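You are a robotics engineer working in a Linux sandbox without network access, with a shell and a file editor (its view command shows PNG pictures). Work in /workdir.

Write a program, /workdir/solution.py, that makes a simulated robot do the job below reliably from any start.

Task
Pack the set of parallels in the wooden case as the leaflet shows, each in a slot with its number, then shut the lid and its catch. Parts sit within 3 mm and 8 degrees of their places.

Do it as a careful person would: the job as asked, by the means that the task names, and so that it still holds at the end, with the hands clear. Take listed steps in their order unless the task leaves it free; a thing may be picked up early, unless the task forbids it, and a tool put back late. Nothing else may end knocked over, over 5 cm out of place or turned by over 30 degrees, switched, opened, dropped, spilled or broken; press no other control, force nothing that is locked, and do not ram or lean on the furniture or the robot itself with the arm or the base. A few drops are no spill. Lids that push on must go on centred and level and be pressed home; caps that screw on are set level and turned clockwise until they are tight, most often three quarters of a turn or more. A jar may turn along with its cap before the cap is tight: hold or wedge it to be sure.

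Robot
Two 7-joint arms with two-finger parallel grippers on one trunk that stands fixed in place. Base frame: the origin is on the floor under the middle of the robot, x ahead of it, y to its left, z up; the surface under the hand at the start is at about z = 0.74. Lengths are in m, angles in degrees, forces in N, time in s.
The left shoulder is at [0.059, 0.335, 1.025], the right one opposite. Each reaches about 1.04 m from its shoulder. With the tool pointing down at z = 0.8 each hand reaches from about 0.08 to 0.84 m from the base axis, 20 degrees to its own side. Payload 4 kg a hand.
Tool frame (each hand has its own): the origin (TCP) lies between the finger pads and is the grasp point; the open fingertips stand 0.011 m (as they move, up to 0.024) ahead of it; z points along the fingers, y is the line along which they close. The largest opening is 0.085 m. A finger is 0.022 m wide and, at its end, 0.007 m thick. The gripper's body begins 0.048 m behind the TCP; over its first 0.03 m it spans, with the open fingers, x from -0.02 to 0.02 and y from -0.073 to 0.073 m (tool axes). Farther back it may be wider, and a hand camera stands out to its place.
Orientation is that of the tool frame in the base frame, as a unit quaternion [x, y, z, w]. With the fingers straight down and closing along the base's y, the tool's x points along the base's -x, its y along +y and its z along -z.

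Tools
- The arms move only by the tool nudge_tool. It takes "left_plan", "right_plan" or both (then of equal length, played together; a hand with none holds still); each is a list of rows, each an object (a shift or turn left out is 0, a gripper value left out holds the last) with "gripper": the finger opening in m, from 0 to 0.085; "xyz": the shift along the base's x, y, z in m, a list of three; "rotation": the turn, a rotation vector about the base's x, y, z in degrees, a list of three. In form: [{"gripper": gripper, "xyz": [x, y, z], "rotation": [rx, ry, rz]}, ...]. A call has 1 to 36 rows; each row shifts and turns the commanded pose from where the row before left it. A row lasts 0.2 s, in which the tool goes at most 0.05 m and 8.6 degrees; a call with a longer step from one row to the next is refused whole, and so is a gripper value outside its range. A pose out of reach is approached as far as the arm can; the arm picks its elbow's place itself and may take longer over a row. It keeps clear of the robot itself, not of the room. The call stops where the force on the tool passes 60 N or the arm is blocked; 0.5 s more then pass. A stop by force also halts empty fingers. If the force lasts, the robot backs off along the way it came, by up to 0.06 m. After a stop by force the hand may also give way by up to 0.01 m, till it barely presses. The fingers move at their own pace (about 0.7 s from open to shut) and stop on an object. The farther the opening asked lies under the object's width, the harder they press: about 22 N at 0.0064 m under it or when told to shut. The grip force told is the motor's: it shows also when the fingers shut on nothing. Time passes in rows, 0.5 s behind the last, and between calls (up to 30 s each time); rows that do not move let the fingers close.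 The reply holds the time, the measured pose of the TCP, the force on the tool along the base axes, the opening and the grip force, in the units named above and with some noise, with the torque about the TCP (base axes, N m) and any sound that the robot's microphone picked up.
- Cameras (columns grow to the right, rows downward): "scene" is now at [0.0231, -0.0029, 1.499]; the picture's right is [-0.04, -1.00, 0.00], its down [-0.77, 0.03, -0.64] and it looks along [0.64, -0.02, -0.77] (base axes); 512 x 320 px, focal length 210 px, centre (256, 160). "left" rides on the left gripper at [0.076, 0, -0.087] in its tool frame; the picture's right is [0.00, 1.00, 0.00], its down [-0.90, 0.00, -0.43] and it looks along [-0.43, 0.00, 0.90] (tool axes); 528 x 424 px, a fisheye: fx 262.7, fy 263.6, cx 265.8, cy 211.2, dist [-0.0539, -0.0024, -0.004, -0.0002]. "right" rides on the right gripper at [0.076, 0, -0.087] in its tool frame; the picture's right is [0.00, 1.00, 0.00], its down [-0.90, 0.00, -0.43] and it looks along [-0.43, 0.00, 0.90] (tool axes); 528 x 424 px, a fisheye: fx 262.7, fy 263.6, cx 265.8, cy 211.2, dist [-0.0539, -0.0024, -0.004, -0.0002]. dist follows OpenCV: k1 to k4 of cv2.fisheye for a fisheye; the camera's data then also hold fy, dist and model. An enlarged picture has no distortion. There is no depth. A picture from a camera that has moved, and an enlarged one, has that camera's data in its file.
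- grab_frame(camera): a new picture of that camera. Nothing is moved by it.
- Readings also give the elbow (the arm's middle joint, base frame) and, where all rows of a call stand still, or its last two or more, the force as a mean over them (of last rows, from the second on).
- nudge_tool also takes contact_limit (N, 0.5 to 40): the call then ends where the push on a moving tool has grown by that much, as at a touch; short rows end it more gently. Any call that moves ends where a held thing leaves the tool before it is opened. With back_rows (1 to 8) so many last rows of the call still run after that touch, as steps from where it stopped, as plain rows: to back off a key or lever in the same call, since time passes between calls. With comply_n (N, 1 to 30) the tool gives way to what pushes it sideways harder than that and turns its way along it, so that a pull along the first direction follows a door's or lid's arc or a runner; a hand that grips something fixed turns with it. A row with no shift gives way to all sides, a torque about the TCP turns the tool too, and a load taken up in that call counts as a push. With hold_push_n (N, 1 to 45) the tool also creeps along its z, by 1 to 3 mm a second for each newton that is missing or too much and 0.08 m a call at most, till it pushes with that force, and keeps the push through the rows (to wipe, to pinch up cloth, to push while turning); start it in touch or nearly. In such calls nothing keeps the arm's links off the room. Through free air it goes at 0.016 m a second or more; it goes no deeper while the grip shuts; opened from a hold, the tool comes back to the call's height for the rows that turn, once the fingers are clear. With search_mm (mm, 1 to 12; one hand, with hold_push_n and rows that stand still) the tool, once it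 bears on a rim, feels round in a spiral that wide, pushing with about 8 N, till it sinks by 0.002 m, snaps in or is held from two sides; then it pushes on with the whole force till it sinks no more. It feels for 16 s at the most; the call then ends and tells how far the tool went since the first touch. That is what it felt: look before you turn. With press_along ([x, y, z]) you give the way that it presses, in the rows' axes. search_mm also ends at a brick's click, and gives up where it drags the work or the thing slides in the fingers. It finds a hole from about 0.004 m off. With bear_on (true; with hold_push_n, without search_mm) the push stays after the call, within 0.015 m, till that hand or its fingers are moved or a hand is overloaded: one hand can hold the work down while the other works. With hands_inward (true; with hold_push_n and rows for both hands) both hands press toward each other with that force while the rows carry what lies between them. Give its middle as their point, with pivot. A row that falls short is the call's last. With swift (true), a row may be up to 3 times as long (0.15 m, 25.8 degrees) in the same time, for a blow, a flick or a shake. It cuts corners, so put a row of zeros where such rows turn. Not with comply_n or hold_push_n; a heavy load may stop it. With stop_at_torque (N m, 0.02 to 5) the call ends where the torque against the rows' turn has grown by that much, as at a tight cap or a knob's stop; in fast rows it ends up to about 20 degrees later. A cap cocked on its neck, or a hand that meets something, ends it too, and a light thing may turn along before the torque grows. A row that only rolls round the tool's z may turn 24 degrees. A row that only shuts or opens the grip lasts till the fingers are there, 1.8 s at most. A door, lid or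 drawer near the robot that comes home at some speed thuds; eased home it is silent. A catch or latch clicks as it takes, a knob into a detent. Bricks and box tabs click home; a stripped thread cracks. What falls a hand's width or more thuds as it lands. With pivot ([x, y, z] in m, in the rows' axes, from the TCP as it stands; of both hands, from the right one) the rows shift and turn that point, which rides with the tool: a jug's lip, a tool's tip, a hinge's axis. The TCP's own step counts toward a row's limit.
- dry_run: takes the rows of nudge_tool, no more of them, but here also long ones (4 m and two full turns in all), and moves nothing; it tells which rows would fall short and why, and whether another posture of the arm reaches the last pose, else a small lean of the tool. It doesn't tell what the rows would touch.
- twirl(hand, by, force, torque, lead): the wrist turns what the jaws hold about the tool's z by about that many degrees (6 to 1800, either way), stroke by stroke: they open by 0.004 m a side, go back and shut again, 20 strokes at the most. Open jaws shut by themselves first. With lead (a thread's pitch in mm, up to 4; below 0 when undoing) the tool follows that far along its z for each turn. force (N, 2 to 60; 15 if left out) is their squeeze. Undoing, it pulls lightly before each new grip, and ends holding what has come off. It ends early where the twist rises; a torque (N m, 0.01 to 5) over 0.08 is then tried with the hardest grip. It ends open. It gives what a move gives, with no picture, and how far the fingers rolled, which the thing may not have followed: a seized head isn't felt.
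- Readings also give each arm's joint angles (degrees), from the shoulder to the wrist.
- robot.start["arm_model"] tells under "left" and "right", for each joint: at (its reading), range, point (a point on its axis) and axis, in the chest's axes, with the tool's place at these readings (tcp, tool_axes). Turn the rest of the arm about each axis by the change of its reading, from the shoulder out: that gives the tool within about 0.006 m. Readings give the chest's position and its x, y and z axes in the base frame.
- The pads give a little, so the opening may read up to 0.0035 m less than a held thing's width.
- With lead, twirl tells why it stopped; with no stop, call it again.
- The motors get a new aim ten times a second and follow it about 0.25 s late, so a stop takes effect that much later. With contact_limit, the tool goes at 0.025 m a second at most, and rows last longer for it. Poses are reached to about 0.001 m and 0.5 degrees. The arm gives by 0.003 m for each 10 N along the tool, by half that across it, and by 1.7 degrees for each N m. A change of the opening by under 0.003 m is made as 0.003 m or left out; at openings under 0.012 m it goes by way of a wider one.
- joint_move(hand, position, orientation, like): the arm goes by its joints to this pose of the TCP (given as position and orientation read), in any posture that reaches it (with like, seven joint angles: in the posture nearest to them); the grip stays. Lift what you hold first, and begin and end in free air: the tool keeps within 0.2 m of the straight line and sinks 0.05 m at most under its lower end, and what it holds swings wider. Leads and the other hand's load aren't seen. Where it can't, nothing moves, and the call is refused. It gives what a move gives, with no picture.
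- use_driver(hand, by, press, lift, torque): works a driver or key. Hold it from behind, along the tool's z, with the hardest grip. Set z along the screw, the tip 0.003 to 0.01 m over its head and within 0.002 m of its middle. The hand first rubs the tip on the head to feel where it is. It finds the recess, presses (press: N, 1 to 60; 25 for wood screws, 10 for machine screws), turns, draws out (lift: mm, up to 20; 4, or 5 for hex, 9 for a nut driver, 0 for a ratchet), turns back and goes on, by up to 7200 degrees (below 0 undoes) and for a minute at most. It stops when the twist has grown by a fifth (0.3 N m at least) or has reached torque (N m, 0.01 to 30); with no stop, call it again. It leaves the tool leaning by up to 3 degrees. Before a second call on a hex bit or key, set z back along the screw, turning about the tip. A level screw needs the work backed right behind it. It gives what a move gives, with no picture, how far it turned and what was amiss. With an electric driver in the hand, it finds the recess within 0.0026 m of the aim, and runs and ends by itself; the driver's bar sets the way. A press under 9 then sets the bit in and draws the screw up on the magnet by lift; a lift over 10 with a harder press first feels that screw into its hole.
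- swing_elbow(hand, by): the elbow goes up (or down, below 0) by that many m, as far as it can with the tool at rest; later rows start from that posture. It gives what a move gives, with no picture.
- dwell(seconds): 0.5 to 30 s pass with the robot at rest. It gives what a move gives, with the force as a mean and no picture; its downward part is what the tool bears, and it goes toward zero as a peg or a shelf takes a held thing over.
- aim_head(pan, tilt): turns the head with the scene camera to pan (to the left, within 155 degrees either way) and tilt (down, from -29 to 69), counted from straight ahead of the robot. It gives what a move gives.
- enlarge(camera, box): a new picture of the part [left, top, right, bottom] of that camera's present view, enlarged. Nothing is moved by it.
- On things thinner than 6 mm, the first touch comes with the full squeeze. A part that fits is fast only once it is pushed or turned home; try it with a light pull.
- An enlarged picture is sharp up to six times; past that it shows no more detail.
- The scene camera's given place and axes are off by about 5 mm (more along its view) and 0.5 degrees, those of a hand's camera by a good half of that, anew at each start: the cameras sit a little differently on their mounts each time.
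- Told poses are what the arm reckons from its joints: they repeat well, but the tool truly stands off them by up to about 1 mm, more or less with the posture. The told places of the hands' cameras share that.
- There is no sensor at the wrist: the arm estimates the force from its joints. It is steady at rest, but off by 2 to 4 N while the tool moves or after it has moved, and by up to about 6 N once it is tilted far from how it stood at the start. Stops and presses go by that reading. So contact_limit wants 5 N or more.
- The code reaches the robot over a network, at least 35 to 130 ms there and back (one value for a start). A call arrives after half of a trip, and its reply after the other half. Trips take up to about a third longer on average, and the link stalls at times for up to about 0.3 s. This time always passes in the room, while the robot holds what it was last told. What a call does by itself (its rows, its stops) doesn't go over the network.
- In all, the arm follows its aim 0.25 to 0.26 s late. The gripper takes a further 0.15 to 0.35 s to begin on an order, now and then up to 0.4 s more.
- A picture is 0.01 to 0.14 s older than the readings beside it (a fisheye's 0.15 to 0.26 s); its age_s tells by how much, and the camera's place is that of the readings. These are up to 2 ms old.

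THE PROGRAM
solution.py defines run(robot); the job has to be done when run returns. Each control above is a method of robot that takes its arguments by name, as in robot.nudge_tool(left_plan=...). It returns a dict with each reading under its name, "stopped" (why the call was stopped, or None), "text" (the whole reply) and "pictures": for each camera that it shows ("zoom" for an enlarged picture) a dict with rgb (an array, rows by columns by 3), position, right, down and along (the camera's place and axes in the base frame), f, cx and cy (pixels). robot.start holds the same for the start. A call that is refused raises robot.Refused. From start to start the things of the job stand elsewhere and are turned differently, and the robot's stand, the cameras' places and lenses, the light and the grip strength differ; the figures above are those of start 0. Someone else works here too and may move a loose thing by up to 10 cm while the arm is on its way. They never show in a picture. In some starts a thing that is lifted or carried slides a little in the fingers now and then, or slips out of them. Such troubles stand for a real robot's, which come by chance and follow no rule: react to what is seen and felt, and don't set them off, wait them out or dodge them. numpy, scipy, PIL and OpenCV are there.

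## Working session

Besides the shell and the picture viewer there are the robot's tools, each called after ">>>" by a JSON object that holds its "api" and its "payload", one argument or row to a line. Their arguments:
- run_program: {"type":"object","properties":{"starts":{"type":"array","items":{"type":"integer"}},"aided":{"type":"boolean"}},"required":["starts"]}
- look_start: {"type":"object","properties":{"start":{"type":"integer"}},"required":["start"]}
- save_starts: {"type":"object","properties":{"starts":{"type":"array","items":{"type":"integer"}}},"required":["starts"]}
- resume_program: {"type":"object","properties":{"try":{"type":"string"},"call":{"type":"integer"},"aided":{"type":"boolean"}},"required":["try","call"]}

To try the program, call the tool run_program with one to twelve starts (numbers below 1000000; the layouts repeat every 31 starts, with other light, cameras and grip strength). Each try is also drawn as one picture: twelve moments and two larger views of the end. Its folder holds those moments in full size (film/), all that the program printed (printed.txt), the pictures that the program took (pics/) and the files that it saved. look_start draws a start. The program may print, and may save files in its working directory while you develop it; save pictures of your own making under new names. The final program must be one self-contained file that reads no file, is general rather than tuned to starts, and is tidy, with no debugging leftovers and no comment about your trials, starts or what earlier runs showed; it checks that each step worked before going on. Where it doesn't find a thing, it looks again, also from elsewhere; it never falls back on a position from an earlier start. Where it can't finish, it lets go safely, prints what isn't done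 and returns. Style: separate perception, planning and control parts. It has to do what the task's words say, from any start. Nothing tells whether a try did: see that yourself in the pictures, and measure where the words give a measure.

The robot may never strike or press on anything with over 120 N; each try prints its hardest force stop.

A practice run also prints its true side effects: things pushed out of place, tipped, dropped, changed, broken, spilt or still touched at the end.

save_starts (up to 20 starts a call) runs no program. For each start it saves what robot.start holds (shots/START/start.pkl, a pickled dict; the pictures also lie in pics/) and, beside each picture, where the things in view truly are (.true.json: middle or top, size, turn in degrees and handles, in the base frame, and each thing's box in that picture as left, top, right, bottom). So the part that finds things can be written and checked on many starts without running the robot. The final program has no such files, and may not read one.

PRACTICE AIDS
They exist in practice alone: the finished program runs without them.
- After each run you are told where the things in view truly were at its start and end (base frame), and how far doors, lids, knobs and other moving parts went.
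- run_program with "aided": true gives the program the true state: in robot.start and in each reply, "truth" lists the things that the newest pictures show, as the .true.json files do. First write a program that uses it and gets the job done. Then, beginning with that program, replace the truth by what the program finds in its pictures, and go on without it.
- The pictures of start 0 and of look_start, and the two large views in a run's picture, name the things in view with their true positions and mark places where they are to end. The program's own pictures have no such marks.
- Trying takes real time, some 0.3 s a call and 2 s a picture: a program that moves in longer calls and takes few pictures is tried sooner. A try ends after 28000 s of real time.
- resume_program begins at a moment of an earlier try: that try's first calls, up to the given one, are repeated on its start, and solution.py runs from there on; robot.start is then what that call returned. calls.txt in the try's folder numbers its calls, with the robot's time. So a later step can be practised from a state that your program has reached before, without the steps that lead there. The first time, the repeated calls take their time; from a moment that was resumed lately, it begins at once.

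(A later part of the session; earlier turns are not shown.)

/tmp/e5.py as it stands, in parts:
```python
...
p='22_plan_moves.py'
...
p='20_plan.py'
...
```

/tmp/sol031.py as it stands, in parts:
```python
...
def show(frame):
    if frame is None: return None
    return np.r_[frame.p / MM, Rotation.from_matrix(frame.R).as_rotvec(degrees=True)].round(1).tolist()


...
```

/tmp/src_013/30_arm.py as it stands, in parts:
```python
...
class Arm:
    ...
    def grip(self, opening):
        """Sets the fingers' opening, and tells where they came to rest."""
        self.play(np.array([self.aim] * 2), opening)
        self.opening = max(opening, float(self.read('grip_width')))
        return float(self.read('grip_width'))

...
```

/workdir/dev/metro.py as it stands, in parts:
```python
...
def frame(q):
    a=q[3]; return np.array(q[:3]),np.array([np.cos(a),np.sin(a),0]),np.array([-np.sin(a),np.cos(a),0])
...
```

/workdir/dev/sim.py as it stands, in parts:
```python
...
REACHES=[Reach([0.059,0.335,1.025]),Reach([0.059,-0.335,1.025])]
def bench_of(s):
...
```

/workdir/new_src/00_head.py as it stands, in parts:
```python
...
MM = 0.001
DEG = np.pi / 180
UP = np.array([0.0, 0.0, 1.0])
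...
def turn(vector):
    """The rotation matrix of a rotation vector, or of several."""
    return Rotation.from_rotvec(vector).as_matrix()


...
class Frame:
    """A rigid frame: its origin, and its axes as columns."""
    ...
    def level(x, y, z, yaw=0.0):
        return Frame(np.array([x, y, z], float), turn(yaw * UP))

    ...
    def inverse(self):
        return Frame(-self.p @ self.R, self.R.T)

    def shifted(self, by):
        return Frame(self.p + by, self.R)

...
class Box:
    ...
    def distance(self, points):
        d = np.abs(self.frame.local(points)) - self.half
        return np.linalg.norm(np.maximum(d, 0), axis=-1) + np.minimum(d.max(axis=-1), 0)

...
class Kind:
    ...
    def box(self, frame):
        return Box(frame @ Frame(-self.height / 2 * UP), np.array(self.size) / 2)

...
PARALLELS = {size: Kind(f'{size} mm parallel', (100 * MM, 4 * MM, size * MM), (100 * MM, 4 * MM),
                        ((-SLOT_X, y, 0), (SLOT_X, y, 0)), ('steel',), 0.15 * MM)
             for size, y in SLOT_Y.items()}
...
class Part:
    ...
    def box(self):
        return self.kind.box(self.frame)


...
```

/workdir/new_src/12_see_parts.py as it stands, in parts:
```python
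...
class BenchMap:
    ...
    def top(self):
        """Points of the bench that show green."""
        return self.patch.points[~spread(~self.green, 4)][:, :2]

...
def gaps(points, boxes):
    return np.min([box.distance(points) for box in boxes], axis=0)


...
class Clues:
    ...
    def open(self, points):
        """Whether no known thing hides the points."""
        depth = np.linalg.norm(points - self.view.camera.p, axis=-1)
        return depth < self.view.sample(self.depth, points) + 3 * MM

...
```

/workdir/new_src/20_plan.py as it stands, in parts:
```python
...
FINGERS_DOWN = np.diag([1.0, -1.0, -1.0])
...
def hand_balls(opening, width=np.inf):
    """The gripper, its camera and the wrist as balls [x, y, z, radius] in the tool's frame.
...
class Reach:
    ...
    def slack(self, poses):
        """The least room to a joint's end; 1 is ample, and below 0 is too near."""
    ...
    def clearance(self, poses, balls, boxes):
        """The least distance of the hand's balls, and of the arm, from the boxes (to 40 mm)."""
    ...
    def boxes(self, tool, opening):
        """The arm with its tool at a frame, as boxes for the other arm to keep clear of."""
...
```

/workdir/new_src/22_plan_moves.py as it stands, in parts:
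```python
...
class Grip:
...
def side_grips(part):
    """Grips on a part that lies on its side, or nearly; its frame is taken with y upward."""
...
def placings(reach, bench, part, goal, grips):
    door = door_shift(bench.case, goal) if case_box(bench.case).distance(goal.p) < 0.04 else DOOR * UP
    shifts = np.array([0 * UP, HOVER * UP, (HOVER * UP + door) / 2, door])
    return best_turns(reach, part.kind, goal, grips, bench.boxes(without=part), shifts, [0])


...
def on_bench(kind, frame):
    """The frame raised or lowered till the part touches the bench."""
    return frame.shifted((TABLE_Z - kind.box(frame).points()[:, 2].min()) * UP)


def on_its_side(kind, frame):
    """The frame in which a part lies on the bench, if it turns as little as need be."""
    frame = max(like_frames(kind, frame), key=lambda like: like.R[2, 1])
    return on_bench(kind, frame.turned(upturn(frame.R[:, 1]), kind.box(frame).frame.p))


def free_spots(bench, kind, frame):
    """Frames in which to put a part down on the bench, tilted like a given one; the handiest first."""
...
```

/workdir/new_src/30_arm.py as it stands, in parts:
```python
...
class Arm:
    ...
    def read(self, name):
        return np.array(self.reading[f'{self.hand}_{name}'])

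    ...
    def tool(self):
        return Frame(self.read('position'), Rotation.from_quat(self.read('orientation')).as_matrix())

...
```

```bash
cd /workdir && cat dev/sim.py | head -60; cat dev/lib.py | head -40; cat src/60_close.py; cat src/40_survey.py
```

```text
# offline planning on the known layouts
exec(open('/workdir/dev/lib.py').read())
sys.path.insert(0,'/workdir/dev'); from layouts import layout
import time
REACHES=[Reach([0.059,0.335,1.025]),Reach([0.059,-0.335,1.025])]
def bench_of(s):
    cx,cy,yaw,x0,yl,_=layout(s)
    case=Frame.level(cx,cy,INSERT_Z,yaw*DEG)@Frame(np.array([0,0.003,0]))
    top=Box.spanning(Frame(np.zeros(3)),[x0-0.09,yl-0.70,0],[x0+0.51,yl+0.26,2])
    racks=[Frame.level(x0+0.112,y,TABLE_Z+0.015) for y in (yl,yl-0.54)]
    b=Bench(top,racks,[leaflet_box(0.345,Frame.level(x0+0.295,yl-0.085,TABLE_Z))],case)
    for y,order in ((yl,(26,18,38,22,34,46,30,42)),(yl-0.54,(22,30,18,42,26,38,46,34))):
        for k,size in enumerate(order): b.parts.append(Part(PARALLELS[size],Frame.level(x0+0.032*k,y,RACK_FLOOR_Z+size*MM,np.pi/2)))
    return b
import sys,json,glob,pickle,cv2,numpy as np
np.set_printoptions(precision=4,suppress=True,linewidth=200)
for f in sorted(glob.glob('/workdir/src/*.py')): exec(compile(open(f).read(),f,'exec'))
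def pic(path):
    path=path[:-4] if path.endswith('.png') else path
    d=json.load(open(path+'.json')); d={k:(np.array(v) if isinstance(v,list) else v) for k,v in d.items()}
    d['rgb']=cv2.imread(path+'.png')[:,:,::-1].copy(); return d
def draw_box(im,view,box,col=(0,0,255),s=1):
    c=np.array(list(itertools.product(*[(-h,h) for h in box.half])))
    for i in range(8):
        for j in range(i):
            if (c[i]!=c[j]).sum()==1:
                u=(view.project(box.frame(np.linspace(c[i],c[j],12)))+0.5)*s-0.5
                cv2.polylines(im,[(u*16).astype(np.int32)],False,col,1,cv2.LINE_AA,4)
def bgr(view,s=1): return cv2.resize(view.rgb[:,:,::-1].copy(),None,fx=s,fy=s,interpolation=cv2.INTER_CUBIC)
def log(*a,**k):
    if 'fit' in k: globals()['DEBUG']=k['fit']
def show(frame):
    return None if frame is None else np.r_[frame.p / MM, Rotation.from_matrix(frame.R).as_rotvec(degrees=True)].round(2).tolist()
def pngs(run): return [f for f in sorted(glob.glob(f'/workdir/runs/{run}/pics/*.png'),key=lambda f:int(f.split('/')[-1].split('_')[0])) if not f.split('/')[-1].startswith('000')]
def vload(run,n):
    """view number n of a run as the program had it: (view, tool)"""
    meta,hand,tool,mount,tint,*more=pickle.load(open(f'/workdir/runs/{run}/v{n:03d}.pkl','rb')); tool=Frame(*tool)
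    axes=np.array([meta['right'],meta['down'],meta['along']]).T@CAMERA_AXES.T
    p={**meta,'rgb':cv2.imread(pngs(run)[n-1])[:,:,::-1].copy(),'position':tool.p+axes@CAMERA_PLACE}
    v=View(p,Frame(*mount),tint,finger_boxes(tool,more[0] if more else 0.085)); v.bench=v.load=None
    if more and more[1]:
        d=more[1]; racks=[Frame(*r) for r in d['racks']]
        v.bench=Bench(Box(Frame(d['top'][0]),d['top'][1]),racks,[Box(Frame(p,R),h) for p,R,h in d.get('leaflets',[])],Frame(*d['case']),[Part(KINDS[k],Frame(p,R),s) for k,p,R,s in d['parts']],d['lid'])
    if more and more[2]: v.load=Part(KINDS[more[2][0]],Frame(*more[2][1:]))
    return v,tool
KINDS={k.name:k for k in (STONE,BOTTLE,*PARALLELS.values())}
def draw_fit(im,view,s=1,k=0):
    outlines,frame,sup=DEBUG; o=outlines[k]; sup=sup[sum(len(x) for x in outlines[:k]):]
    for p,v in zip(view.project(frame(o[:,0])),sup): cv2.circle(im,tuple((((p+.5)*s-.5)*16).astype(int)),24,(0,int(255*min(1,v*2)),int(255*max(0,1-v*2))),-1,cv2.LINE_AA,4)
def run_tint(run,hand):
    v=View(pic(f'/workdir/runs/{run}/pics/000_{hand}')); v.fingers=finger_boxes(v.told@Frame(CAMERA_PLACE,CAMERA_AXES).inverse(),0.085)
    return bench_tint(v)
def vload2(run,n):
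    """like vload, with the tint worked out anew"""
class Job(Packer):
    """The whole job, with the work on the case itself."""

    def draw_case_near(self):
        """Brings the case within easy reach, taking a new hold if it has not come all the way."""
        for spare in [20 * MM] + 5 * [5 * MM]:
            legs = plan_case_shifts(self.reaches, self.bench, spare)
            move = plan_drag(self.reaches, self.bench, sum(legs)) if legs else None
            log('DRAG', legs, move and move.cost)
            if move is None:
                return
            self.drag_case(move, legs)

    def drag_case(self, move, legs):
        """Slides the case by the seated oilstone, a little at a time, for as long as it is seen to follow."""
        bench, arm, start = self.bench, self.arm_of(move.reach), self.bench.case
        self.grasp(arm, move)
        hold, arm.load, twist = start.inverse() @ arm.tool, None, 0.0
        bench.parts.append(move.part)
        for shift in drag_stages(legs):
            before, tool = arm.tool.p, start.shifted(shift) @ hold
            free = arm.steer([tool.turned(twist * UP, tool.p)], 0.025, rest=1, contact_limit=25)
            bench.place_case(bench.case.shifted((arm.tool.p - before) * [1, 1, 0]))
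            _, found = self.measure_case(arm, move.part.box().points())
            log('  leg', show(start.shifted(shift).inverse() @ bench.case), ((bench.case.local(arm.tool.p) - hold.p) / MM).round(1), round(twist / DEG, 1), arm.read('wrist_force'))
            if not (free and found and np.linalg.norm(bench.case.local(arm.tool.p) - hold.p) < 7 * MM):
                break
            twist = np.clip(twist + 0.6 * wrap(start.yaw - bench.case.yaw), -6 * DEG, 6 * DEG)
        arm.follow([frame_pose(bench.case @ hold, arm.aim[3])], 0.025)
        arm.release(move.grip.opening)
        arm.shift(LIFT * UP)
        self.inspect(arm, move.part)

    def lower_lid(self):
        """Pinches the hasp by its edges, and eases the lid down by it."""
        bench, plan = self.bench, plan_lid(self.reaches, self.bench)
        if plan is None:
            raise Trouble('the lid is out of reach')
        arm, tools = self.arm_of(plan[0]), plan[1]
        back = -35 * MM * tools[0].R[:, 2]
        arm.travel(arm.reach.pose(tools[0].shifted(back)), bench.boxes(), HASP_GAP, rest=1)
        if not (arm.steer(tools[:1], rest=1, contact_limit=10) and arm.pinch(HASP_WIDTH)):
            arm.release(HASP_GAP)
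            arm.shift(back)
            raise Trouble('the hasp did not come between the fingers')
        arm.sweep(tools[1:], contact_limit=20)
        log('  lid', show(tools[-1].inverse() @ arm.tool), arm.read('wrist_force'), arm.read('grip_width'))
        arm.release(HASP_GAP)
        arm.shift(bench.case.R @ np.array([0, -12, 80]) * MM)

    def shut_lid(self):
        bench = self.bench
        for _ in range(3):
            with attempt():
                self.lower_lid()
            if self.see_lid_shut():
                return
            self.find_case_again(self.nearest_arm(bench.case.p))
        raise Trouble('the lid could not be shut')

    def see_lid_shut(self):
        """Looks whether the lid lies on the case, and measures the case by it."""
        bench, top = self.bench, self.bench.case.shifted(LID_DEPTH * UP)
        bench.lid = LID_OPEN
        arm = min(self.arms, key=lambda arm: level_distance(arm.aim, top.p))
        for view in self.close_views(arm, top(1.1 * rectangle(*CASE_HALF)), eyes_over(top.p, 0.28)):
            case = refine_shut_case(view, bench.case)
            if case is not None:
                bench.lid = 0.0
                bench.place_case(case)
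                return True
        return False

    def shut_catch(self):
        """Folds the hasp down with the fingertips, and presses it home till it clicks."""
        for _ in range(3):
            plan = plan_catch(self.reaches, self.bench)
            if plan is None:
                raise Trouble('the catch is out of reach')
            arm, tools = self.arm_of(plan[0]), plan[1]
            arm.travel(arm.reach.pose(tools[0].shifted(20 * MM * UP)), self.bench.boxes(), 0.0, rest=1)
            clicks = arm.clicks
            arm.sweep(tools, contact_limit=15)
            log('  catch', show(tools[-1].inverse() @ arm.tool), arm.read('wrist_force'), arm.clicks - clicks)
            arm.shift(-20 * MM * self.bench.case.R[:, 1])
            arm.shift(80 * MM * UP)
            if arm.clicks > clicks:
                return
            self.see_lid_shut()
        raise Trouble('the catch did not click')

    def pack_tools(self):
        """Packs the oilstone and the oil bottle, and brings the case within reach."""
        if go_straight(self.reaches, self.bench, BOTTLE):
            with attempt():
                self.pack(BOTTLE)
        for _ in range(3):
            with attempt():
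                self.pack(STONE)
                self.draw_case_near()
                return self.pack(BOTTLE)

    def pack_parallels(self):
        """Packs them from the tallest on; a part that can't be had waits till the others are gone."""
        for kind in [*PARALLELS.values(), *ALL_KINDS, *ALL_KINDS]:
            with attempt():
                self.pack(kind)
        left = [kind.name for kind in ALL_KINDS if self.bench.free_seats(kind)]
        if left:
            raise Trouble(f'there is an empty place for: {", ".join(left)}')

    def stand_clear(self):
        self.empty_hands()
        for arm in self.arms:
            self.rest(arm)


def run(robot):
    job = Job(robot)
    log(job=job)
    steps = [('finding the case and the parts', job.survey),
             ('packing the oilstone and the oil bottle', job.pack_tools),
             ('packing the parts', job.pack_parallels),
             ('shutting the lid', job.shut_lid),
             ('shutting the catch', job.shut_catch)]
    try:
        while steps:
            steps[0][1]()
            steps.pop(0)
    except (Hopeless, Trouble, robot.Refused) as trouble:
        print(f'Stopped: {trouble}. Not done: {"; ".join(name for name, _ in steps)}.')
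        log('STOPPED', trouble)
    try:
        if job.bench is not None:
            job.stand_clear()
    except (Trouble, robot.Refused) as trouble:
        print(f'The hands are not at rest: {trouble}.')
class Scout:
    """Moves the hands' cameras about to find out where things are."""

    def __init__(self, robot):
        self.arms = [Arm(robot, 'left'), Arm(robot, 'right')]
        self.reaches = [arm.reach for arm in self.arms]
        self.bench = None

    # ---- sharing the room ----
    def other(self, arm):
        return self.arms[1 - self.arms.index(arm)]

    def boxes_for(self, arm):
        """All that an arm must keep clear of, the other arm with its load too."""
        other = self.other(arm)
        load = [] if other.load is None else [other.load.kind.box(other.tool @ other.load.frame)]
        return self.bench.boxes() + other.reach.boxes(other.tool, other.opening) + load

    def rest(self, arm):
        pose = np.array([0.42, 0.48 * arm.side, TABLE_Z + 0.33, 0.0, 0.0, 0.0])
        if pose_distance(arm.aim, pose) > 0.02:
            arm.travel(pose, self.boxes_for(arm))
        arm.untwist()

    def use(self, arm):
        """Takes the other arm out of this one's way."""
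        self.rest(self.other(arm))
        if arm.is_twisted() and arm.load is None:
            self.rest(arm)
        return arm

    def arm_of(self, reach):
        return self.use(self.arms[self.reaches.index(reach)])

    def nearest_arm(self, point):
        return min(self.arms, key=lambda arm: abs(point[1] - arm.reach.shoulder[1]))

    def check_time(self):
        if max(arm.reading['time_s'] for arm in self.arms) > TIME_LIMIT:
            raise Hopeless('the job takes too long')

    def close_views(self, arm, points, eyes, yaws=None):
        """Up to four enlarged pictures of the points, each from another place."""
        boxes, tried = self.bench.boxes(), []
        for pose in vantages(arm.reach, arm.aim, points, eyes, arm.balls(), boxes,
                             self.bench.lid_boxes(), yaws):
            eye = pose_frame(pose)(CAMERA_PLACE)
            if all(level_distance(eye, other) > 0.055 for other in tried):
                tried.append(eye)
                self.use(arm).travel(pose, boxes, rest=2)
                yield arm.zoom(points)
            if len(tried) == 4:
                return

    # ---- the first look round ----
    def survey(self):
        views = [arm.first_view for arm in self.arms]
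        for arm in self.arms:
            arm.follow([np.r_[arm.aim[:2], TABLE_Z + 0.4, arm.aim[3:]]])
            arm.untwist()
            arm.follow([overlook(arm.reach, 0.65, 0.33 * arm.side)], rest=1)
            views.append(arm.look())
        left = self.arms[0]
        for x, y in ((0.68, 0.03), (0.76, 0.1), (0.6, 0.0)):
            left.follow([overlook(left.reach, x, y)], rest=1)
            views.append(left.look())
            case = find_case(views[-1])
            if case is not None:
                break
        else:
            raise Trouble('the case was not found')
        self.bench = lay_out(views, case)
        for view in self.wide_views(case.p) if len(self.bench.racks) < 2 else ():
            views.append(view)
            self.bench = lay_out(views, case)
            if len(self.bench.racks) > 1:
                break
        for arm in self.arms:
            self.calibrate(arm)
        self.read_racks()
        for kind in (STONE, BOTTLE):
            with attempt():
                self.search(kind, views=views)

    def calibrate(self, arm):
        """Finds how a hand's camera sits on its mount, by the case as seen from two sides."""
        views, cases = [], []
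        for side in (1, -1, 1, -1):
            case = self.bench.case
            points, eyes = case(1.15 * ARROWS[[0, 7, 24, 31]]), eyes_over(case.p, 0.2)
            yaws = arm.reach.outward(case.p) + side * np.arange(70, 111, 20) * DEG
            view = next(self.close_views(arm, points, eyes, yaws), None)
            if view is not None:
                _, rough = match_case(view, case, 0.16, np.arange(-2, 3) * DEG, MM)
                views.append(view)
                cases.append(refine_case(view, rough, rough.p, [], calibrated=False))
            if view is None or cases[-1] is None:
                self.find_case_again(arm)
                views, cases = [], []
            if len(views) == 2:
                arm.mount, case = fit_mount(views, cases)
                log('CAL', arm.hand, arm.mount.p / MM, Rotation.from_matrix(arm.mount.R).as_rotvec(degrees=True), case.p, case.yaw / DEG)
                return self.bench.place_case(case)
        raise Trouble('the case could not be seen closely')

    def read_racks(self):
        """Notes the parallels that stand in the racks."""
        found = []
        for rack in self.bench.racks:
            top, best = rack.shifted(20 * MM * UP), []
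            points = Box(top, np.array([0.13, 0.055, 0.0])).points()
            for view in self.close_views(self.nearest_arm(rack.p), points, eyes_over(top.p, 0.24)):
                best = max(best, find_parallels(view, rack), key=len)
                if len(best) == len(SIZES):
                    break
            found += best
        self.bench.parts += name_parallels(found)
        log('RACK', [(p.kind.name[:2], (p.frame.p[:2] / MM).round().tolist()) for p in self.bench.parts])

    # ---- looking again ----
    def find_case_again(self, arm):
        bench = self.bench
        for shift in (0.0, 0.0), (0.06, 0.06), (-0.06, -0.06):
            self.use(arm).travel(overlook(arm.reach, *bench.case.p[:2] + shift), bench.boxes(), rest=2)
            case = find_case(arm.look(), bench.packed())
            log('CASE AGAIN', show(case and bench.case.inverse() @ case))
            if case is not None:
                return bench.place_case(case)
        raise Hopeless('the open case was not found again')

    def wide_views(self, near):
        """Pictures from high over the bench, the first of them near a point."""
        places = [np.array([x, y]) for x in (0.55, 0.75) for y in (-0.3, -0.1, 0.1, 0.3)]
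        for place in sorted(places, key=lambda place: level_distance(place, near)):
            arm = self.use(self.nearest_arm(place))
            arm.travel(overlook(arm.reach, *place), self.bench.boxes(), rest=2)
            yield arm.look()

    def likely_places(self, kind, near, views):
        """Lists of points near which a part may be: where it was lost, and where its colour shows."""
        bench = self.bench
        if near is not None:
            yield [near]
        alike = [case_box(bench.case)] if 'steel' in kind.colours else wall_boxes(bench.case)
        screens = bench.screens() + [box.grown(4 * MM) for box in alike]
        more = ([view] for view in self.wide_views(bench.case.p if near is None else near))
        for some in itertools.chain([views], more):
            spots = [spot for view in some for spot in sightings(view, kind, bench.top, screens)]
            log('SPOTS', kind.name, [(p[:2].round(3).tolist(), round(a * 1e6)) for p, a in spots])
            yield [point for point, _ in sorted(spots, key=lambda spot: -spot[1])]
        yield from bench.case(rectangle(*INSERT_HALF / 2))[:, None]

    def search(self, kind, near=None, views=()):
        """Finds a part of a kind that is not where it was last seen, and notes it."""
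        known, tried = self.bench.count(kind), []
        for points in self.likely_places(kind, near, views):
            new = (point for point in points if all(level_distance(point, old) > 0.03 for old in tried))
            for point in itertools.islice(new, 2):
                self.check_time()
                tried.append(point)
                leads = [part.box().frame.p for part in self.examine(kind, point)]
                for lead in [lead for lead in leads if level_distance(lead, point) > 0.045][:1]:
                    self.examine(kind, lead)
                if self.bench.count(kind) > known:
                    return
        raise Missing(f'the {kind.name} was not found')

    def views_around(self, point):
        """Enlarged pictures of a place on the bench from several sides."""
        point, arm, views = np.r_[point[:2], INSERT_Z], self.nearest_arm(point), []
        for arm in (arm, self.other(arm)):
            if len(views) < 3:
                views += self.close_views(arm, point + rectangle(0.09, 0.09), eyes_around(point, 0.2))
        return views

    def examine(self, kind, point):
        """Notes the parts that have turned up or moved near a point, and returns them."""
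        bench, views = self.bench, self.views_around(point)
        if len(views) < 2:
            return []
        for part, frame in seen_leans(views, bench):
            part.frame = frame
        moved = seem_moved(views, bench)
        strays = [part for part in bench.loose() if part.astray and part not in moved
                  and part.kind is kind and level_distance(part.box().frame.p, point) < 10 * MM]
        for part in moved + strays:
            bench.take(part)
        count = len(bench.parts)
        bottle = find_bottle(views, point, bench.screens()) if kind is BOTTLE else None
        if bottle is not None:
            bench.note(BOTTLE, bottle)
        for part in iter(partial(find_block, views, bench), None):
            bench.note(part.kind, part.frame)
        found = bench.parts[count:]
        bench.parts += [part for part in moved if part.kind in bench.missing() and not any(
            new.kind is part.kind and new.box().distance(part.frame.p) < 0.03 for new in found)]
        log('FOUND', kind.name, 'near', point[:2], len(views), 'moved', [p.kind.name[:2] for p in moved], found=found)
        return sorted(found + moved, key=lambda part: part.kind is not kind)
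```

```bash
cd /workdir && export OMP_NUM_THREADS=1 && cat > /tmp/e1.py <<'EOF'
exec(open('/workdir/dev/sim.py').read())
b=bench_of(297)
reach=REACHES[1]
for size in (42,18):
  kind=PARALLELS[size]
  part=Part(kind,on_its_side(kind,Frame(np.array([0.6,-0.1,0.8]),turn([np.pi/2,0,0]))))
  grips=side_grips(part)
  grips=[g for g in grips if g.play>6*MM and g.cost<5]
  print(size,len(grips))
  for g in grips[:56]:
    held=g.tool.inverse(); load=Part(kind,held); grip=Grip(g.tool,g.width)
    toolp=np.array([0.44,-0.1,0.9])
    hanging=Frame(toolp,FINGERS_DOWN@held.R)
    t=time.time()
    res=[]
    for name,goals in (('up',free_spots(b,kind,Frame(toolp))),('side',[s.shifted(5*MM*UP) for s in free_spots(b,kind,on_its_side(kind,hanging))]),('hang',[s.shifted(5*MM*UP) for s in free_spots(b,kind,hanging)])):
        ok=None
        for i,goal in enumerate(goals[:40]):
            if np.isfinite(placings(reach,b,load,goal,[grip])[0][0]): ok=i;break
        res.append((name,len(goals),ok))
    if res[1][2] is None or res[1][2]>8: print(show(g.tool),round(g.cost,2),res,round(time.time()-t,1),flush=True)
EOF
timeout 550 python3 /tmp/e1.py
```

```text
Traceback (most recent call last):
  File "/tmp/e1.py", line 2, in <module>
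    b=bench_of(297)
  File "<string>", line 7, in bench_of
  File "/workdir/dev/layouts.py", line 9, in layout
    return case['centre'][0],case['centre'][1],case['yaw'],min(xs),max(ys),P
           ~~~~^^^^^^^^^^
TypeError: 'NoneType' object is not subscriptable
```

```bash
cd /workdir && export OMP_NUM_THREADS=1 && cat dev/layouts.py; ls shots | head -50; sed -i 's/bench_of(297)/bench_of(297%31)/' /tmp/e1.py; timeout 550 python3 /tmp/e1.py
```

```text
import json,glob,numpy as np
def layout(s):
    case=None; P={}
    for f in glob.glob(f'/workdir/shots/{s}/pics/*.true.json'):
        for t in json.load(open(f))['things']:
            if 'case' in t['name']: case=t
            elif 'parallel' in t['name']: P[tuple(t['centre'][:2])]=t
    xs=[k[0] for k in P]; ys=[k[1] for k in P]
    return case['centre'][0],case['centre'][1],case['yaw'],min(xs),max(ys),P
if __name__=='__main__':
    for s in range(31):
        L=layout(s); print(s,L[:5])
0
1
10
100
101
102
103
104
105
106
107
108
109
11
110
111
112
113
114
115
116
117
118
119
12
120
121
122
123
124
125
126
127
128
129
13
130
131
132
133
134
135
136
137
138
139
14
140
141
142
42 112
[0.0, 15.88, -21.0, 90.0, 0.0, 0.0] 0.0 [('up', 96, None), ('side', 34, None), ('hang', 34, None)] 0.5
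[-16.0, 15.88, -21.0, 90.0, 0.0, 0.0] 0.13 [('up', 96, None), ('side', 34, None), ('hang', 34, None)] 0.5
[16.0, 15.88, -21.0, 90.0, 0.0, 0.0] 0.13 [('up', 96, None), ('side', 34, None), ('hang', 34, None)] 0.5
[-32.0, 15.88, -21.0, 90.0, 0.0, 0.0] 0.51 [('up', 96, None), ('side', 34, None), ('hang', 34, None)] 0.5
[32.0, 15.88, -21.0, 90.0, 0.0, 0.0] 0.51 [('up', 96, None), ('side', 34, None), ('hang', 34, None)] 0.5
[-44.0, 15.88, -21.0, 90.0, 0.0, 0.0] 0.96 [('up', 96, None), ('side', 34, None), ('hang', 34, None)] 0.5
[44.0, 15.88, -21.0, 90.0, 0.0, 0.0] 0.96 [('up', 96, None), ('side', 34, None), ('hang', 34, None)] 0.5
[3.8, 17.45, -21.0, 89.75, -7.85, -7.85] 0.33 [('up', 96, None), ('side', 34, None), ('hang', 35, None)] 0.5
[-12.2, 17.45, -21.0, 89.75, -7.85, -7.85] 0.46 [('up', 96, None), ('side', 34, None), ('hang', 35, None)] 0.5
[19.8, 17.45, -21.0, 89.75, -7.85, -7.85] 0.46 [('up', 96, None), ('side', 34, None), ('hang', 35, None)] 0.5
[-28.2, 17.45, -21.0, 89.75, -7.85, -7.85] 0.84 [('up', 96, None), ('side', 34, None), ('hang', 35, None)] 0.5
[35.8, 17.45, -21.0, 89.75, -7.85, -7.85] 0.84 [('up', 96, None), ('side', 34, None), ('hang', 35, None)] 0.5
[-40.2, 17.45, -21.0, 89.75, -7.85, -7.85] 1.29 [('up', 96, None), ('side', 34, None), ('hang', 35, None)] 0.5
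[47.8, 17.45, -21.0, 89.75, -7.85, -7.85] 1.29 [('up', 96, None), ('side', 34, None), ('hang', 35, None)] 0.5
[-3.8, 17.45, -21.0, 89.75, 7.85, 7.85] 0.11 [('up', 96, None), ('side', 34, None), ('hang', 35, None)] 0.5
[-19.8, 17.45, -21.0, 89.75, 7.85, 7.85] 0.24 [('up', 96, None), ('side', 34, None), ('hang', 35, None)] 0.5
[12.2, 17.45, -21.0, 89.75, 7.85, 7.85] 0.24 [('up', 96, None), ('side', 34, None), ('hang', 35, None)] 0.5
[-35.8, 17.45, -21.0, 89.75, 7.85, 7.85] 0.62 [('up', 96, None), ('side', 34, None), ('hang', 35, None)] 0.5
[28.2, 17.45, -21.0, 89.75, 7.85, 7.85] 0.62 [('up', 96, None), ('side', 34, None), ('hang', 35, None)] 0.5
[-47.8, 17.45, -21.0, 89.75, 7.85, 7.85] 1.07 [('up', 96, None), ('side', 34, None), ('hang', 35, None)] 0.5
[40.2, 17.45, -21.0, 89.75, 7.85, 7.85] 1.07 [('up', 96, None), ('side', 34, None), ('hang', 35, None)] 0.5
[-7.48, 18.32, -21.0, 89.0, 15.69, 15.69] 0.44 [('up', 96, None), ('side', 34, None), ('hang', 41, None)] 0.5
[-23.48, 18.32, -21.0, 89.0, 15.69, 15.69] 0.57 [('up', 96, None), ('side', 34, None), ('hang', 41, None)] 0.5
[8.52, 18.32, -21.0, 89.0, 15.69, 15.69] 0.57 [('up', 96, None), ('side', 34, None), ('hang', 41, None)] 0.5
[-39.48, 18.32, -21.0, 89.0, 15.69, 15.69] 0.95 [('up', 96, None), ('side', 34, None), ('hang', 41, None)] 0.5
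[24.52, 18.32, -21.0, 89.0, 15.69, 15.69] 0.95 [('up', 96, None), ('side', 34, None), ('hang', 41, None)] 0.5
[-51.48, 18.32, -21.0, 89.0, 15.69, 15.69] 1.4 [('up', 96, None), ('side', 34, None), ('hang', 41, None)] 0.5
[36.52, 18.32, -21.0, 89.0, 15.69, 15.69] 1.4 [('up', 96, None), ('side', 34, None), ('hang', 41, None)] 0.5
[0.0, 15.88, -21.0, 0.0, 127.28, -127.28] 0.0 [('up', 96, None), ('side', 34, None), ('hang', 34, None)] 0.5
[16.0, 15.88, -21.0, 0.0, 127.28, -127.28] 0.13 [('up', 96, None), ('side', 34, None), ('hang', 34, None)] 0.5
[-16.0, 15.88, -21.0, 0.0, 127.28, -127.28] 0.13 [('up', 96, None), ('side', 34, None), ('hang', 34, None)] 0.5
[32.0, 15.88, -21.0, 0.0, 127.28, -127.28] 0.51 [('up', 96, None), ('side', 34, None), ('hang', 34, None)] 0.5
[-32.0, 15.88, -21.0, 0.0, 127.28, -127.28] 0.51 [('up', 96, None), ('side', 34, None), ('hang', 34, None)] 0.4
[44.0, 15.88, -21.0, 0.0, 127.28, -127.28] 0.96 [('up', 96, None), ('side', 34, None), ('hang', 34, None)] 0.5
[-44.0, 15.88, -21.0, 0.0, 127.28, -127.28] 0.96 [('up', 96, None), ('side', 34, None), ('hang', 34, None)] 0.5
[-3.8, 17.45, -21.0, -10.68, 122.05, -122.05] 0.33 [('up', 96, None), ('side', 34, None), ('hang', 35, None)] 0.5
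[12.2, 17.45, -21.0, -10.68, 122.05, -122.05] 0.46 [('up', 96, None), ('side', 34, None), ('hang', 35, None)] 0.5
[-19.8, 17.45, -21.0, -10.68, 122.05, -122.05] 0.46 [('up', 96, None), ('side', 34, None), ('hang', 35, None)] 0.5
[28.2, 17.45, -21.0, -10.68, 122.05, -122.05] 0.84 [('up', 96, None), ('side', 34, None), ('hang', 35, None)] 0.5
[-35.8, 17.45, -21.0, -10.68, 122.05, -122.05] 0.84 [('up', 96, None), ('side', 34, None), ('hang', 35, None)] 0.5
[40.2, 17.45, -21.0, -10.68, 122.05, -122.05] 1.29 [('up', 96, None), ('side', 34, None), ('hang', 35, None)] 0.4
[-47.8, 17.45, -21.0, -10.68, 122.05, -122.05] 1.29 [('up', 96, None), ('side', 34, None), ('hang', 35, None)] 0.5
[3.8, 17.45, -21.0, -10.68, -122.05, 122.05] 0.11 [('up', 96, None), ('side', 34, None), ('hang', 35, None)] 0.4
[19.8, 17.45, -21.0, -10.68, -122.05, 122.05] 0.24 [('up', 96, None), ('side', 34, None), ('hang', 35, None)] 0.4
[-12.2, 17.45, -21.0, -10.68, -122.05, 122.05] 0.24 [('up', 96, None), ('side', 34, None), ('hang', 35, None)] 0.5
[35.8, 17.45, -21.0, -10.68, -122.05, 122.05] 0.62 [('up', 96, None), ('side', 34, None), ('hang', 35, None)] 0.5
[-28.2, 17.45, -21.0, -10.68, -122.05, 122.05] 0.62 [('up', 96, None), ('side', 34, None), ('hang', 35, None)] 0.4
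[47.8, 17.45, -21.0, -10.68, -122.05, 122.05] 1.07 [('up', 96, None), ('side', 34, None), ('hang', 35, None)] 0.4
[-40.2, 17.45, -21.0, -10.68, -122.05, 122.05] 1.07 [('up', 96, None), ('side', 34, None), ('hang', 35, None)] 0.5
[7.48, 18.32, -21.0, -20.53, -116.4, 116.4] 0.44 [('up', 96, None), ('side', 34, None), ('hang', 41, None)] 0.5
[23.48, 18.32, -21.0, -20.53, -116.4, 116.4] 0.57 [('up', 96, None), ('side', 34, None), ('hang', 41, None)] 0.5
[-8.52, 18.32, -21.0, -20.53, -116.4, 116.4] 0.57 [('up', 96, None), ('side', 34, None), ('hang', 41, None)] 0.5
[39.48, 18.32, -21.0, -20.53, -116.4, 116.4] 0.95 [('up', 96, None), ('side', 34, None), ('hang', 41, None)] 0.5
[-24.52, 18.32, -21.0, -20.53, -116.4, 116.4] 0.95 [('up', 96, None), ('side', 34, None), ('hang', 41, None)] 0.5
[51.48, 18.32, -21.0, -20.53, -116.4, 116.4] 1.4 [('up', 96, None), ('side', 34, None), ('hang', 41, None)] 0.5
[-36.52, 18.32, -21.0, -20.53, -116.4, 116.4] 1.4 [('up', 96, None), ('side', 34, None), ('hang', 41, None)] 0.5
18 112
```

```bash
cd /workdir && export OMP_NUM_THREADS=1 && cat > /tmp/e2.py <<'EOF'
exec(open('/workdir/dev/sim.py').read())
b=bench_of(297%31)
reach=REACHES[1]
for size in (42,34,26,18):
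  kind=PARALLELS[size]
  part=Part(kind,on_its_side(kind,Frame(np.array([0.6,-0.1,0.8]),turn([np.pi/2,0,0]))))
  grips=side_grips(part)
  grips=[g for g in grips if g.play>6*MM and g.cost<5]
  for g in (grips[0],grips[56],grips[56+26]):
    held=g.tool.inverse(); load=Part(kind,held); grip=Grip(g.tool,g.width)
    toolp=np.array([0.44,-0.1,0.9])
    hanging=Frame(toolp,FINGERS_DOWN@held.R)
    goals=[s.shifted(5*MM*UP) for s in free_spots(b,kind,on_its_side(kind,hanging))]
    print(size,show(g.tool),len(goals),'hang R',hanging.R.round(1).tolist(),'goal R',goals[0].R.round(1).tolist())
    tool=goals[0]@grip.tool
    print('   tool',tool.p,tool.R[:,2], [ (np.isfinite(placings(reach,b,load,goal,[grip])[0][0])) for goal in goals[:10]])
    pose=reach.pose(tool)
    print('   slack',reach.slack(pose),'clear',[round(1e3*reach.clearance(pose,hand_balls(grip.opening,grip.width),[bx])[0],1) for bx in b.boxes()[:8]])
EOF
timeout 550 python3 /tmp/e2.py; grep -n "def tip_reach" -A8 src/*.py
```

```text
42 [0.0, 15.88, -21.0, 90.0, 0.0, 0.0] 34 hang R [[1.0, 0.0, 0.0], [0.0, 0.0, -1.0], [0.0, 1.0, 0.0]] goal R [[1.0, 0.0, 0.0], [0.0, 0.0, -1.0], [0.0, 1.0, 0.0]]
   tool [0.54   0.4    0.7629] [ 0.  0. -1.] [np.False_, np.False_, np.False_, np.False_, np.False_, np.False_, np.False_, np.False_, np.False_, np.False_]
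   slack [-5.1892] clear [np.float64(3.0), np.float64(40.0), np.float64(40.0), np.float64(40.0), np.float64(40.0), np.float64(40.0), np.float64(40.0), np.float64(40.0)]
42 [0.0, 20.18, -21.0, 90.0, 0.0, 0.0] 34 hang R [[1.0, 0.0, 0.0], [0.0, 0.0, -1.0], [0.0, 1.0, 0.0]] goal R [[1.0, 0.0, 0.0], [0.0, 0.0, -1.0], [0.0, 1.0, 0.0]]
   tool [0.54   0.4    0.7672] [ 0.  0. -1.] [np.False_, np.False_, np.False_, np.False_, np.False_, np.False_, np.False_, np.False_, np.False_, np.False_]
   slack [-5.1973] clear [np.float64(7.3), np.float64(40.0), np.float64(40.0), np.float64(40.0), np.float64(40.0), np.float64(40.0), np.float64(40.0), np.float64(40.0)]
42 [-51.48, 22.62, -21.0, 89.0, 15.69, 15.69] 34 hang R [[0.9, 0.3, 0.0], [0.0, 0.0, -1.0], [-0.3, 0.9, 0.0]] goal R [[1.0, 0.0, 0.0], [0.0, 0.0, -1.0], [0.0, 1.0, 0.0]]
   tool [0.4885 0.4    0.7696] [ 0.342   0.     -0.9397] [np.False_, np.False_, np.False_, np.False_, np.False_, np.False_, np.False_, np.False_, np.False_, np.False_]
   slack [-2.663] clear [np.float64(8.1), np.float64(40.0), np.float64(40.0), np.float64(40.0), np.float64(40.0), np.float64(40.0), np.float64(40.0), np.float64(40.0)]
34 [0.0, 16.82, -17.0, 90.0, 0.0, 0.0] 34 hang R [[1.0, 0.0, 0.0], [0.0, 0.0, -1.0], [0.0, 1.0, 0.0]] goal R [[1.0, 0.0, 0.0], [0.0, 0.0, -1.0], [0.0, 1.0, 0.0]]
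   tool [0.54   0.4    0.7638] [ 0.  0. -1.] [np.False_, np.False_, np.False_, np.False_, np.False_, np.False_, np.False_, np.False_, np.False_, np.False_]
   slack [-5.1909] clear [np.float64(2.5), np.float64(40.0), np.float64(40.0), np.float64(40.0), np.float64(40.0), np.float64(40.0), np.float64(40.0), np.float64(40.0)]
34 [0.0, 21.12, -17.0, 90.0, 0.0, 0.0] 34 hang R [[1.0, 0.0, 0.0], [0.0, 0.0, -1.0], [0.0, 1.0, 0.0]] goal R [[1.0, 0.0, 0.0], [0.0, 0.0, -1.0], [0.0, 1.0, 0.0]]
   tool [0.54   0.4    0.7681] [ 0.  0. -1.] [np.False_, np.False_, np.False_, np.False_, np.False_, np.False_, np.False_, np.False_, np.False_, np.False_]
   slack [-5.1991] clear [np.float64(6.8), np.float64(40.0), np.float64(40.0), np.float64(40.0), np.float64(40.0), np.float64(40.0), np.float64(40.0), np.float64(40.0)]
34 [-51.8, 23.5, -17.0, 89.0, 15.69, 15.69] 34 hang R [[0.9, 0.3, 0.0], [0.0, 0.0, -1.0], [-0.3, 0.9, 0.0]] goal R [[1.0, 0.0, 0.0], [0.0, 0.0, -1.0], [0.0, 1.0, 0.0]]
   tool [0.4882 0.4    0.7705] [ 0.342   0.     -0.9397] [np.False_, np.False_, np.False_, np.False_, np.False_, np.False_, np.False_, np.False_, np.False_, np.False_]
   slack [-2.66] clear [np.float64(7.7), np.float64(40.0), np.float64(40.0), np.float64(40.0), np.float64(40.0), np.float64(40.0), np.float64(40.0), np.float64(40.0)]
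26 [0.0, 17.48, -13.0, 90.0, 0.0, 0.0] 42 hang R [[1.0, 0.0, 0.0], [0.0, 0.0, -1.0], [0.0, 1.0, 0.0]] goal R [[-1.0, 0.0, 0.0], [0.0, 0.0, 1.0], [0.0, 1.0, 0.0]]
   tool [ 0.54   -0.2     0.7645] [-0. -0. -1.] [np.False_, np.False_, np.False_, np.False_, np.False_, np.False_, np.False_, np.False_, np.False_, np.False_]
   slack [-0.2161] clear [np.float64(2.1), np.float64(40.0), np.float64(40.0), np.float64(40.0), np.float64(27.0), np.float64(40.0), np.float64(40.0), np.float64(-42.5)]
26 [0.0, 21.78, -13.0, 90.0, 0.0, 0.0] 42 hang R [[1.0, 0.0, 0.0], [0.0, 0.0, -1.0], [0.0, 1.0, 0.0]] goal R [[-1.0, 0.0, 0.0], [0.0, 0.0, 1.0], [0.0, 1.0, 0.0]]
   tool [ 0.54   -0.2     0.7688] [-0. -0. -1.] [np.False_, np.False_, np.False_, np.False_, np.False_, np.False_, np.False_, np.False_, np.False_, np.False_]
   slack [-0.2161] clear [np.float64(6.4), np.float64(40.0), np.float64(40.0), np.float64(40.0), np.float64(27.3), np.float64(40.0), np.float64(40.0), np.float64(-43.2)]
26 [-52.03, 24.12, -13.0, 89.0, 15.69, 15.69] 42 hang R [[0.9, 0.3, 0.0], [0.0, 0.0, -1.0], [-0.3, 0.9, 0.0]] goal R [[-1.0, -0.0, 0.0], [0.0, -0.0, 1.0], [0.0, 1.0, 0.0]]
   tool [ 0.592  -0.2     0.7711] [-0.342  -0.     -0.9397] [np.False_, np.False_, np.False_, np.False_, np.False_, np.False_, np.False_, np.False_, np.False_, np.False_]
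   slack [-0.4703] clear [np.float64(7.3), np.float64(40.0), np.float64(40.0), np.float64(40.0), np.float64(27.8), np.float64(40.0), np.float64(40.0), np.float64(-44.9)]
18 [0.0, 17.87, -9.0, 90.0, 0.0, 0.0] 76 hang R [[1.0, 0.0, 0.0], [0.0, 0.0, -1.0], [0.0, 1.0, 0.0]] goal R [[-1.0, 0.0, 0.0], [0.0, 0.0, 1.0], [0.0, 1.0, 0.0]]
   tool [ 0.54   -0.2     0.7649] [-0. -0. -1.] [np.False_, np.False_, np.False_, np.False_, np.True_, np.False_, np.False_, np.True_, np.False_, np.False_]
   slack [-0.2161] clear [np.float64(1.7), np.float64(40.0), np.float64(40.0), np.float64(40.0), np.float64(31.0), np.float64(40.0), np.float64(40.0), np.float64(-42.6)]
18 [0.0, 22.17, -9.0, 90.0, 0.0, 0.0] 76 hang R [[1.0, 0.0, 0.0], [0.0, 0.0, -1.0], [0.0, 1.0, 0.0]] goal R [[-1.0, 0.0, 0.0], [0.0, 0.0, 1.0], [0.0, 1.0, 0.0]]
   tool [ 0.54   -0.2     0.7692] [-0. -0. -1.] [np.False_, np.False_, np.False_, np.False_, np.True_, np.False_, np.False_, np.True_, np.False_, np.False_]
   slack [-0.2161] clear [np.float64(6.0), np.float64(40.0), np.float64(40.0), np.float64(40.0), np.float64(31.2), np.float64(40.0), np.float64(40.0), np.float64(-43.3)]
18 [-52.16, 24.49, -9.0, 89.0, 15.69, 15.69] 76 hang R [[0.9, 0.3, 0.0], [0.0, 0.0, -1.0], [-0.3, 0.9, 0.0]] goal R [[-1.0, -0.0, 0.0], [0.0, -0.0, 1.0], [0.0, 1.0, 0.0]]
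   tool [ 0.5922 -0.2     0.7715] [-0.342  -0.     -0.9397] [np.False_, np.False_, np.False_, np.False_, np.True_, np.False_, np.False_, np.False_, np.False_, np.False_]
   slack [-0.4702] clear [np.float64(6.9), np.float64(40.0), np.float64(40.0), np.float64(40.0), np.float64(31.6), np.float64(40.0), np.float64(40.0), np.float64(-44.6)]
src/00_head.py:256:def tip_reach(opening):
src/00_head.py-257-    """How far the fingertips stand ahead of the TCP; they swing back as the fingers open."""
src/00_head.py-258-    link, out = 57.2 * MM, opening / 2 - 5 * MM
src/00_head.py-259-    return 24 * MM - 0.93 * (link - np.sqrt(link ** 2 - out ** 2))
src/00_head.py-260-
src/00_head.py-261-
src/00_head.py-262-def finger_boxes(tool, opening):
src/00_head.py-263-    """The two fingers, the links behind them and the palm."""
src/00_head.py-264-    gap, tip = opening / 2 / MM + 0.3, tip_reach(opening) / MM
```

```bash
cd /workdir && export OMP_NUM_THREADS=1 && cat > /tmp/e3.py <<'EOF'
exec(open('/workdir/dev/sim.py').read())
def free_spots2(bench, kind, frame, least=10*MM, step=0.04):
    rest = on_bench(kind, frame).shifted(-kind.box(frame).frame.p * [1, 1, 0])
    spots = [Frame.level(x, y, 0.0, yaw * DEG) @ rest for x in np.arange(0.42, 0.8, step)
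             for y in np.arange(-0.48, 0.49, step) for yaw in (0, 90, 180, 270)]
    points = np.array([kind.box(spot).points(25 * MM) for spot in spots])
    room = np.minimum(gaps(points, bench.boxes()[1:]), -bench.top.distance(points) - 30 * MM).min(axis=1)
    costs = [np.linalg.norm(spot.p - frame.p) + 2 * abs(spot.p[0] - 0.55) for spot in spots]
    return [spots[k] for k in np.argsort(costs + np.exp(-room / (25 * MM))+2*(room<25*MM)) if room[k] > least]
kind=PARALLELS[46]
part=Part(kind,on_its_side(kind,Frame(np.array([0.6,-0.1,0.8]),turn([np.pi/2,0,0]))))
grips=[g for g in side_grips(part) if g.play>6*MM and g.cost<5]
for L in range(31):
  b=bench_of(L); out=[]
  for reach in REACHES:
   for g in (grips[56],grips[56+26]):
    held=g.tool.inverse(); load=Part(kind,held); grip=Grip(g.tool,g.width)
    toolp=np.array([0.44,0.1*np.sign(reach.shoulder[1]),0.9])
    hanging=Frame(toolp,FINGERS_DOWN@held.R)
    r=[]
    for fs in (free_spots,free_spots2):
        goals=[s.shifted(5*MM*UP) for s in fs(b,kind,on_its_side(kind,hanging))]
        ok=next((i for i,goal in enumerate(goals) if np.isfinite(placings(reach,b,load,goal,[grip])[0][0])),None)
        r.append(ok)
    out.append(tuple(r))
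  print(L,b.case.p[:2].round(2),b.top.frame.p[:2].round(2),out,flush=True)
EOF
timeout 550 python3 /tmp/e3.py
```

```text
0 [0.64 0.02] [0.75 0.07] [(0, 0), (3, 3), (None, 43), (None, 36)]
1 [ 0.68 -0.02] [0.75 0.03] [(0, 0), (9, 9), (None, 33), (None, 45)]
2 [0.67 0.03] [0.7  0.07] [(0, 0), (6, 6), (None, 39), (31, 31)]
3 [0.68 0.02] [0.7  0.07] [(0, 0), (6, 6), (0, 0), (0, 0)]
4 [ 0.73 -0.04] [0.7  0.03] [(10, 10), (3, 3), (None, 75), (10, 10)]
5 [0.69 0.08] [0.75 0.12] [(0, 0), (6, 6), (None, 45), (0, 0)]
6 [ 0.67 -0.05] [0.7  0.07] [(4, 4), (12, 12), (None, 47), (0, 0)]
7 [0.62 0.01] [0.7  0.07] [(0, 0), (6, 6), (None, 34), (31, 31)]
8 [ 0.72 -0.12] [ 0.7  -0.02] [(0, 0), (0, 0), (0, 0), (1, 1)]
9 [0.62 0.03] [0.7  0.07] [(0, 0), (6, 6), (None, 44), (31, 31)]
10 [ 0.68 -0.01] [0.7  0.07] [(0, 0), (0, 0), (0, 0), (0, 0)]
11 [0.62 0.03] [0.7  0.12] [(0, 0), (14, 14), (None, 48), (0, 0)]
12 [ 0.6  -0.01] [0.7  0.07] [(0, 0), (6, 6), (None, 42), (34, 34)]
13 [0.66 0.03] [0.7  0.07] [(0, 0), (6, 6), (None, 50), (31, 31)]
14 [ 0.63 -0.01] [0.7  0.07] [(0, 0), (6, 6), (None, 42), (34, 34)]
15 [0.61 0.13] [0.7  0.12] [(0, 0), (9, 9), (0, 0), (1, 1)]
16 [ 0.63 -0.02] [0.7  0.07] [(0, 0), (6, 6), (None, 36), (31, 31)]
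17 [0.7  0.07] [0.7  0.12] [(0, 0), (0, 0), (0, 0), (0, 0)]
18 [ 0.64 -0.02] [0.7  0.03] [(0, 0), (13, 13), (None, 70), (None, 46)]
19 [ 0.77 -0.02] [0.7  0.03] [(0, 0), (0, 0), (0, 0), (1, 1)]
20 [0.68 0.02] [0.7  0.03] [(0, 0), (13, 13), (None, 53), (None, 44)]
21 [0.58 0.05] [0.7  0.07] [(0, 0), (6, 6), (None, 65), (46, 46)]
22 [ 0.69 -0.  ] [0.7  0.07] [(0, 0), (7, 7), (None, 66), (None, 48)]
23 [ 0.6 -0. ] [0.7  0.07] [(0, 0), (6, 6), (28, 28), (21, 21)]
24 [ 0.69 -0.03] [0.75 0.03] [(0, 0), (9, 9), (None, 32), (None, 32)]
25 [ 0.78 -0.  ] [0.7  0.07] [(0, 0), (6, 6), (0, 0), (2, 2)]
26 [ 0.49 -0.04] [ 0.6  -0.02] [(0, 0), (13, 13), (1, 1), (3, 3)]
27 [0.65 0.09] [0.7  0.12] [(0, 0), (5, 5), (None, 57), (22, 22)]
28 [ 0.58 -0.04] [ 0.7  -0.02] [(0, 0), (12, 12), (1, 1), (25, 25)]
29 [ 0.66 -0.01] [0.7  0.07] [(0, 0), (2, 2), (0, 0), (33, 33)]
30 [ 0.66 -0.05] [0.75 0.03] [(0, 0), (9, 9), (None, None), (None, None)]
```

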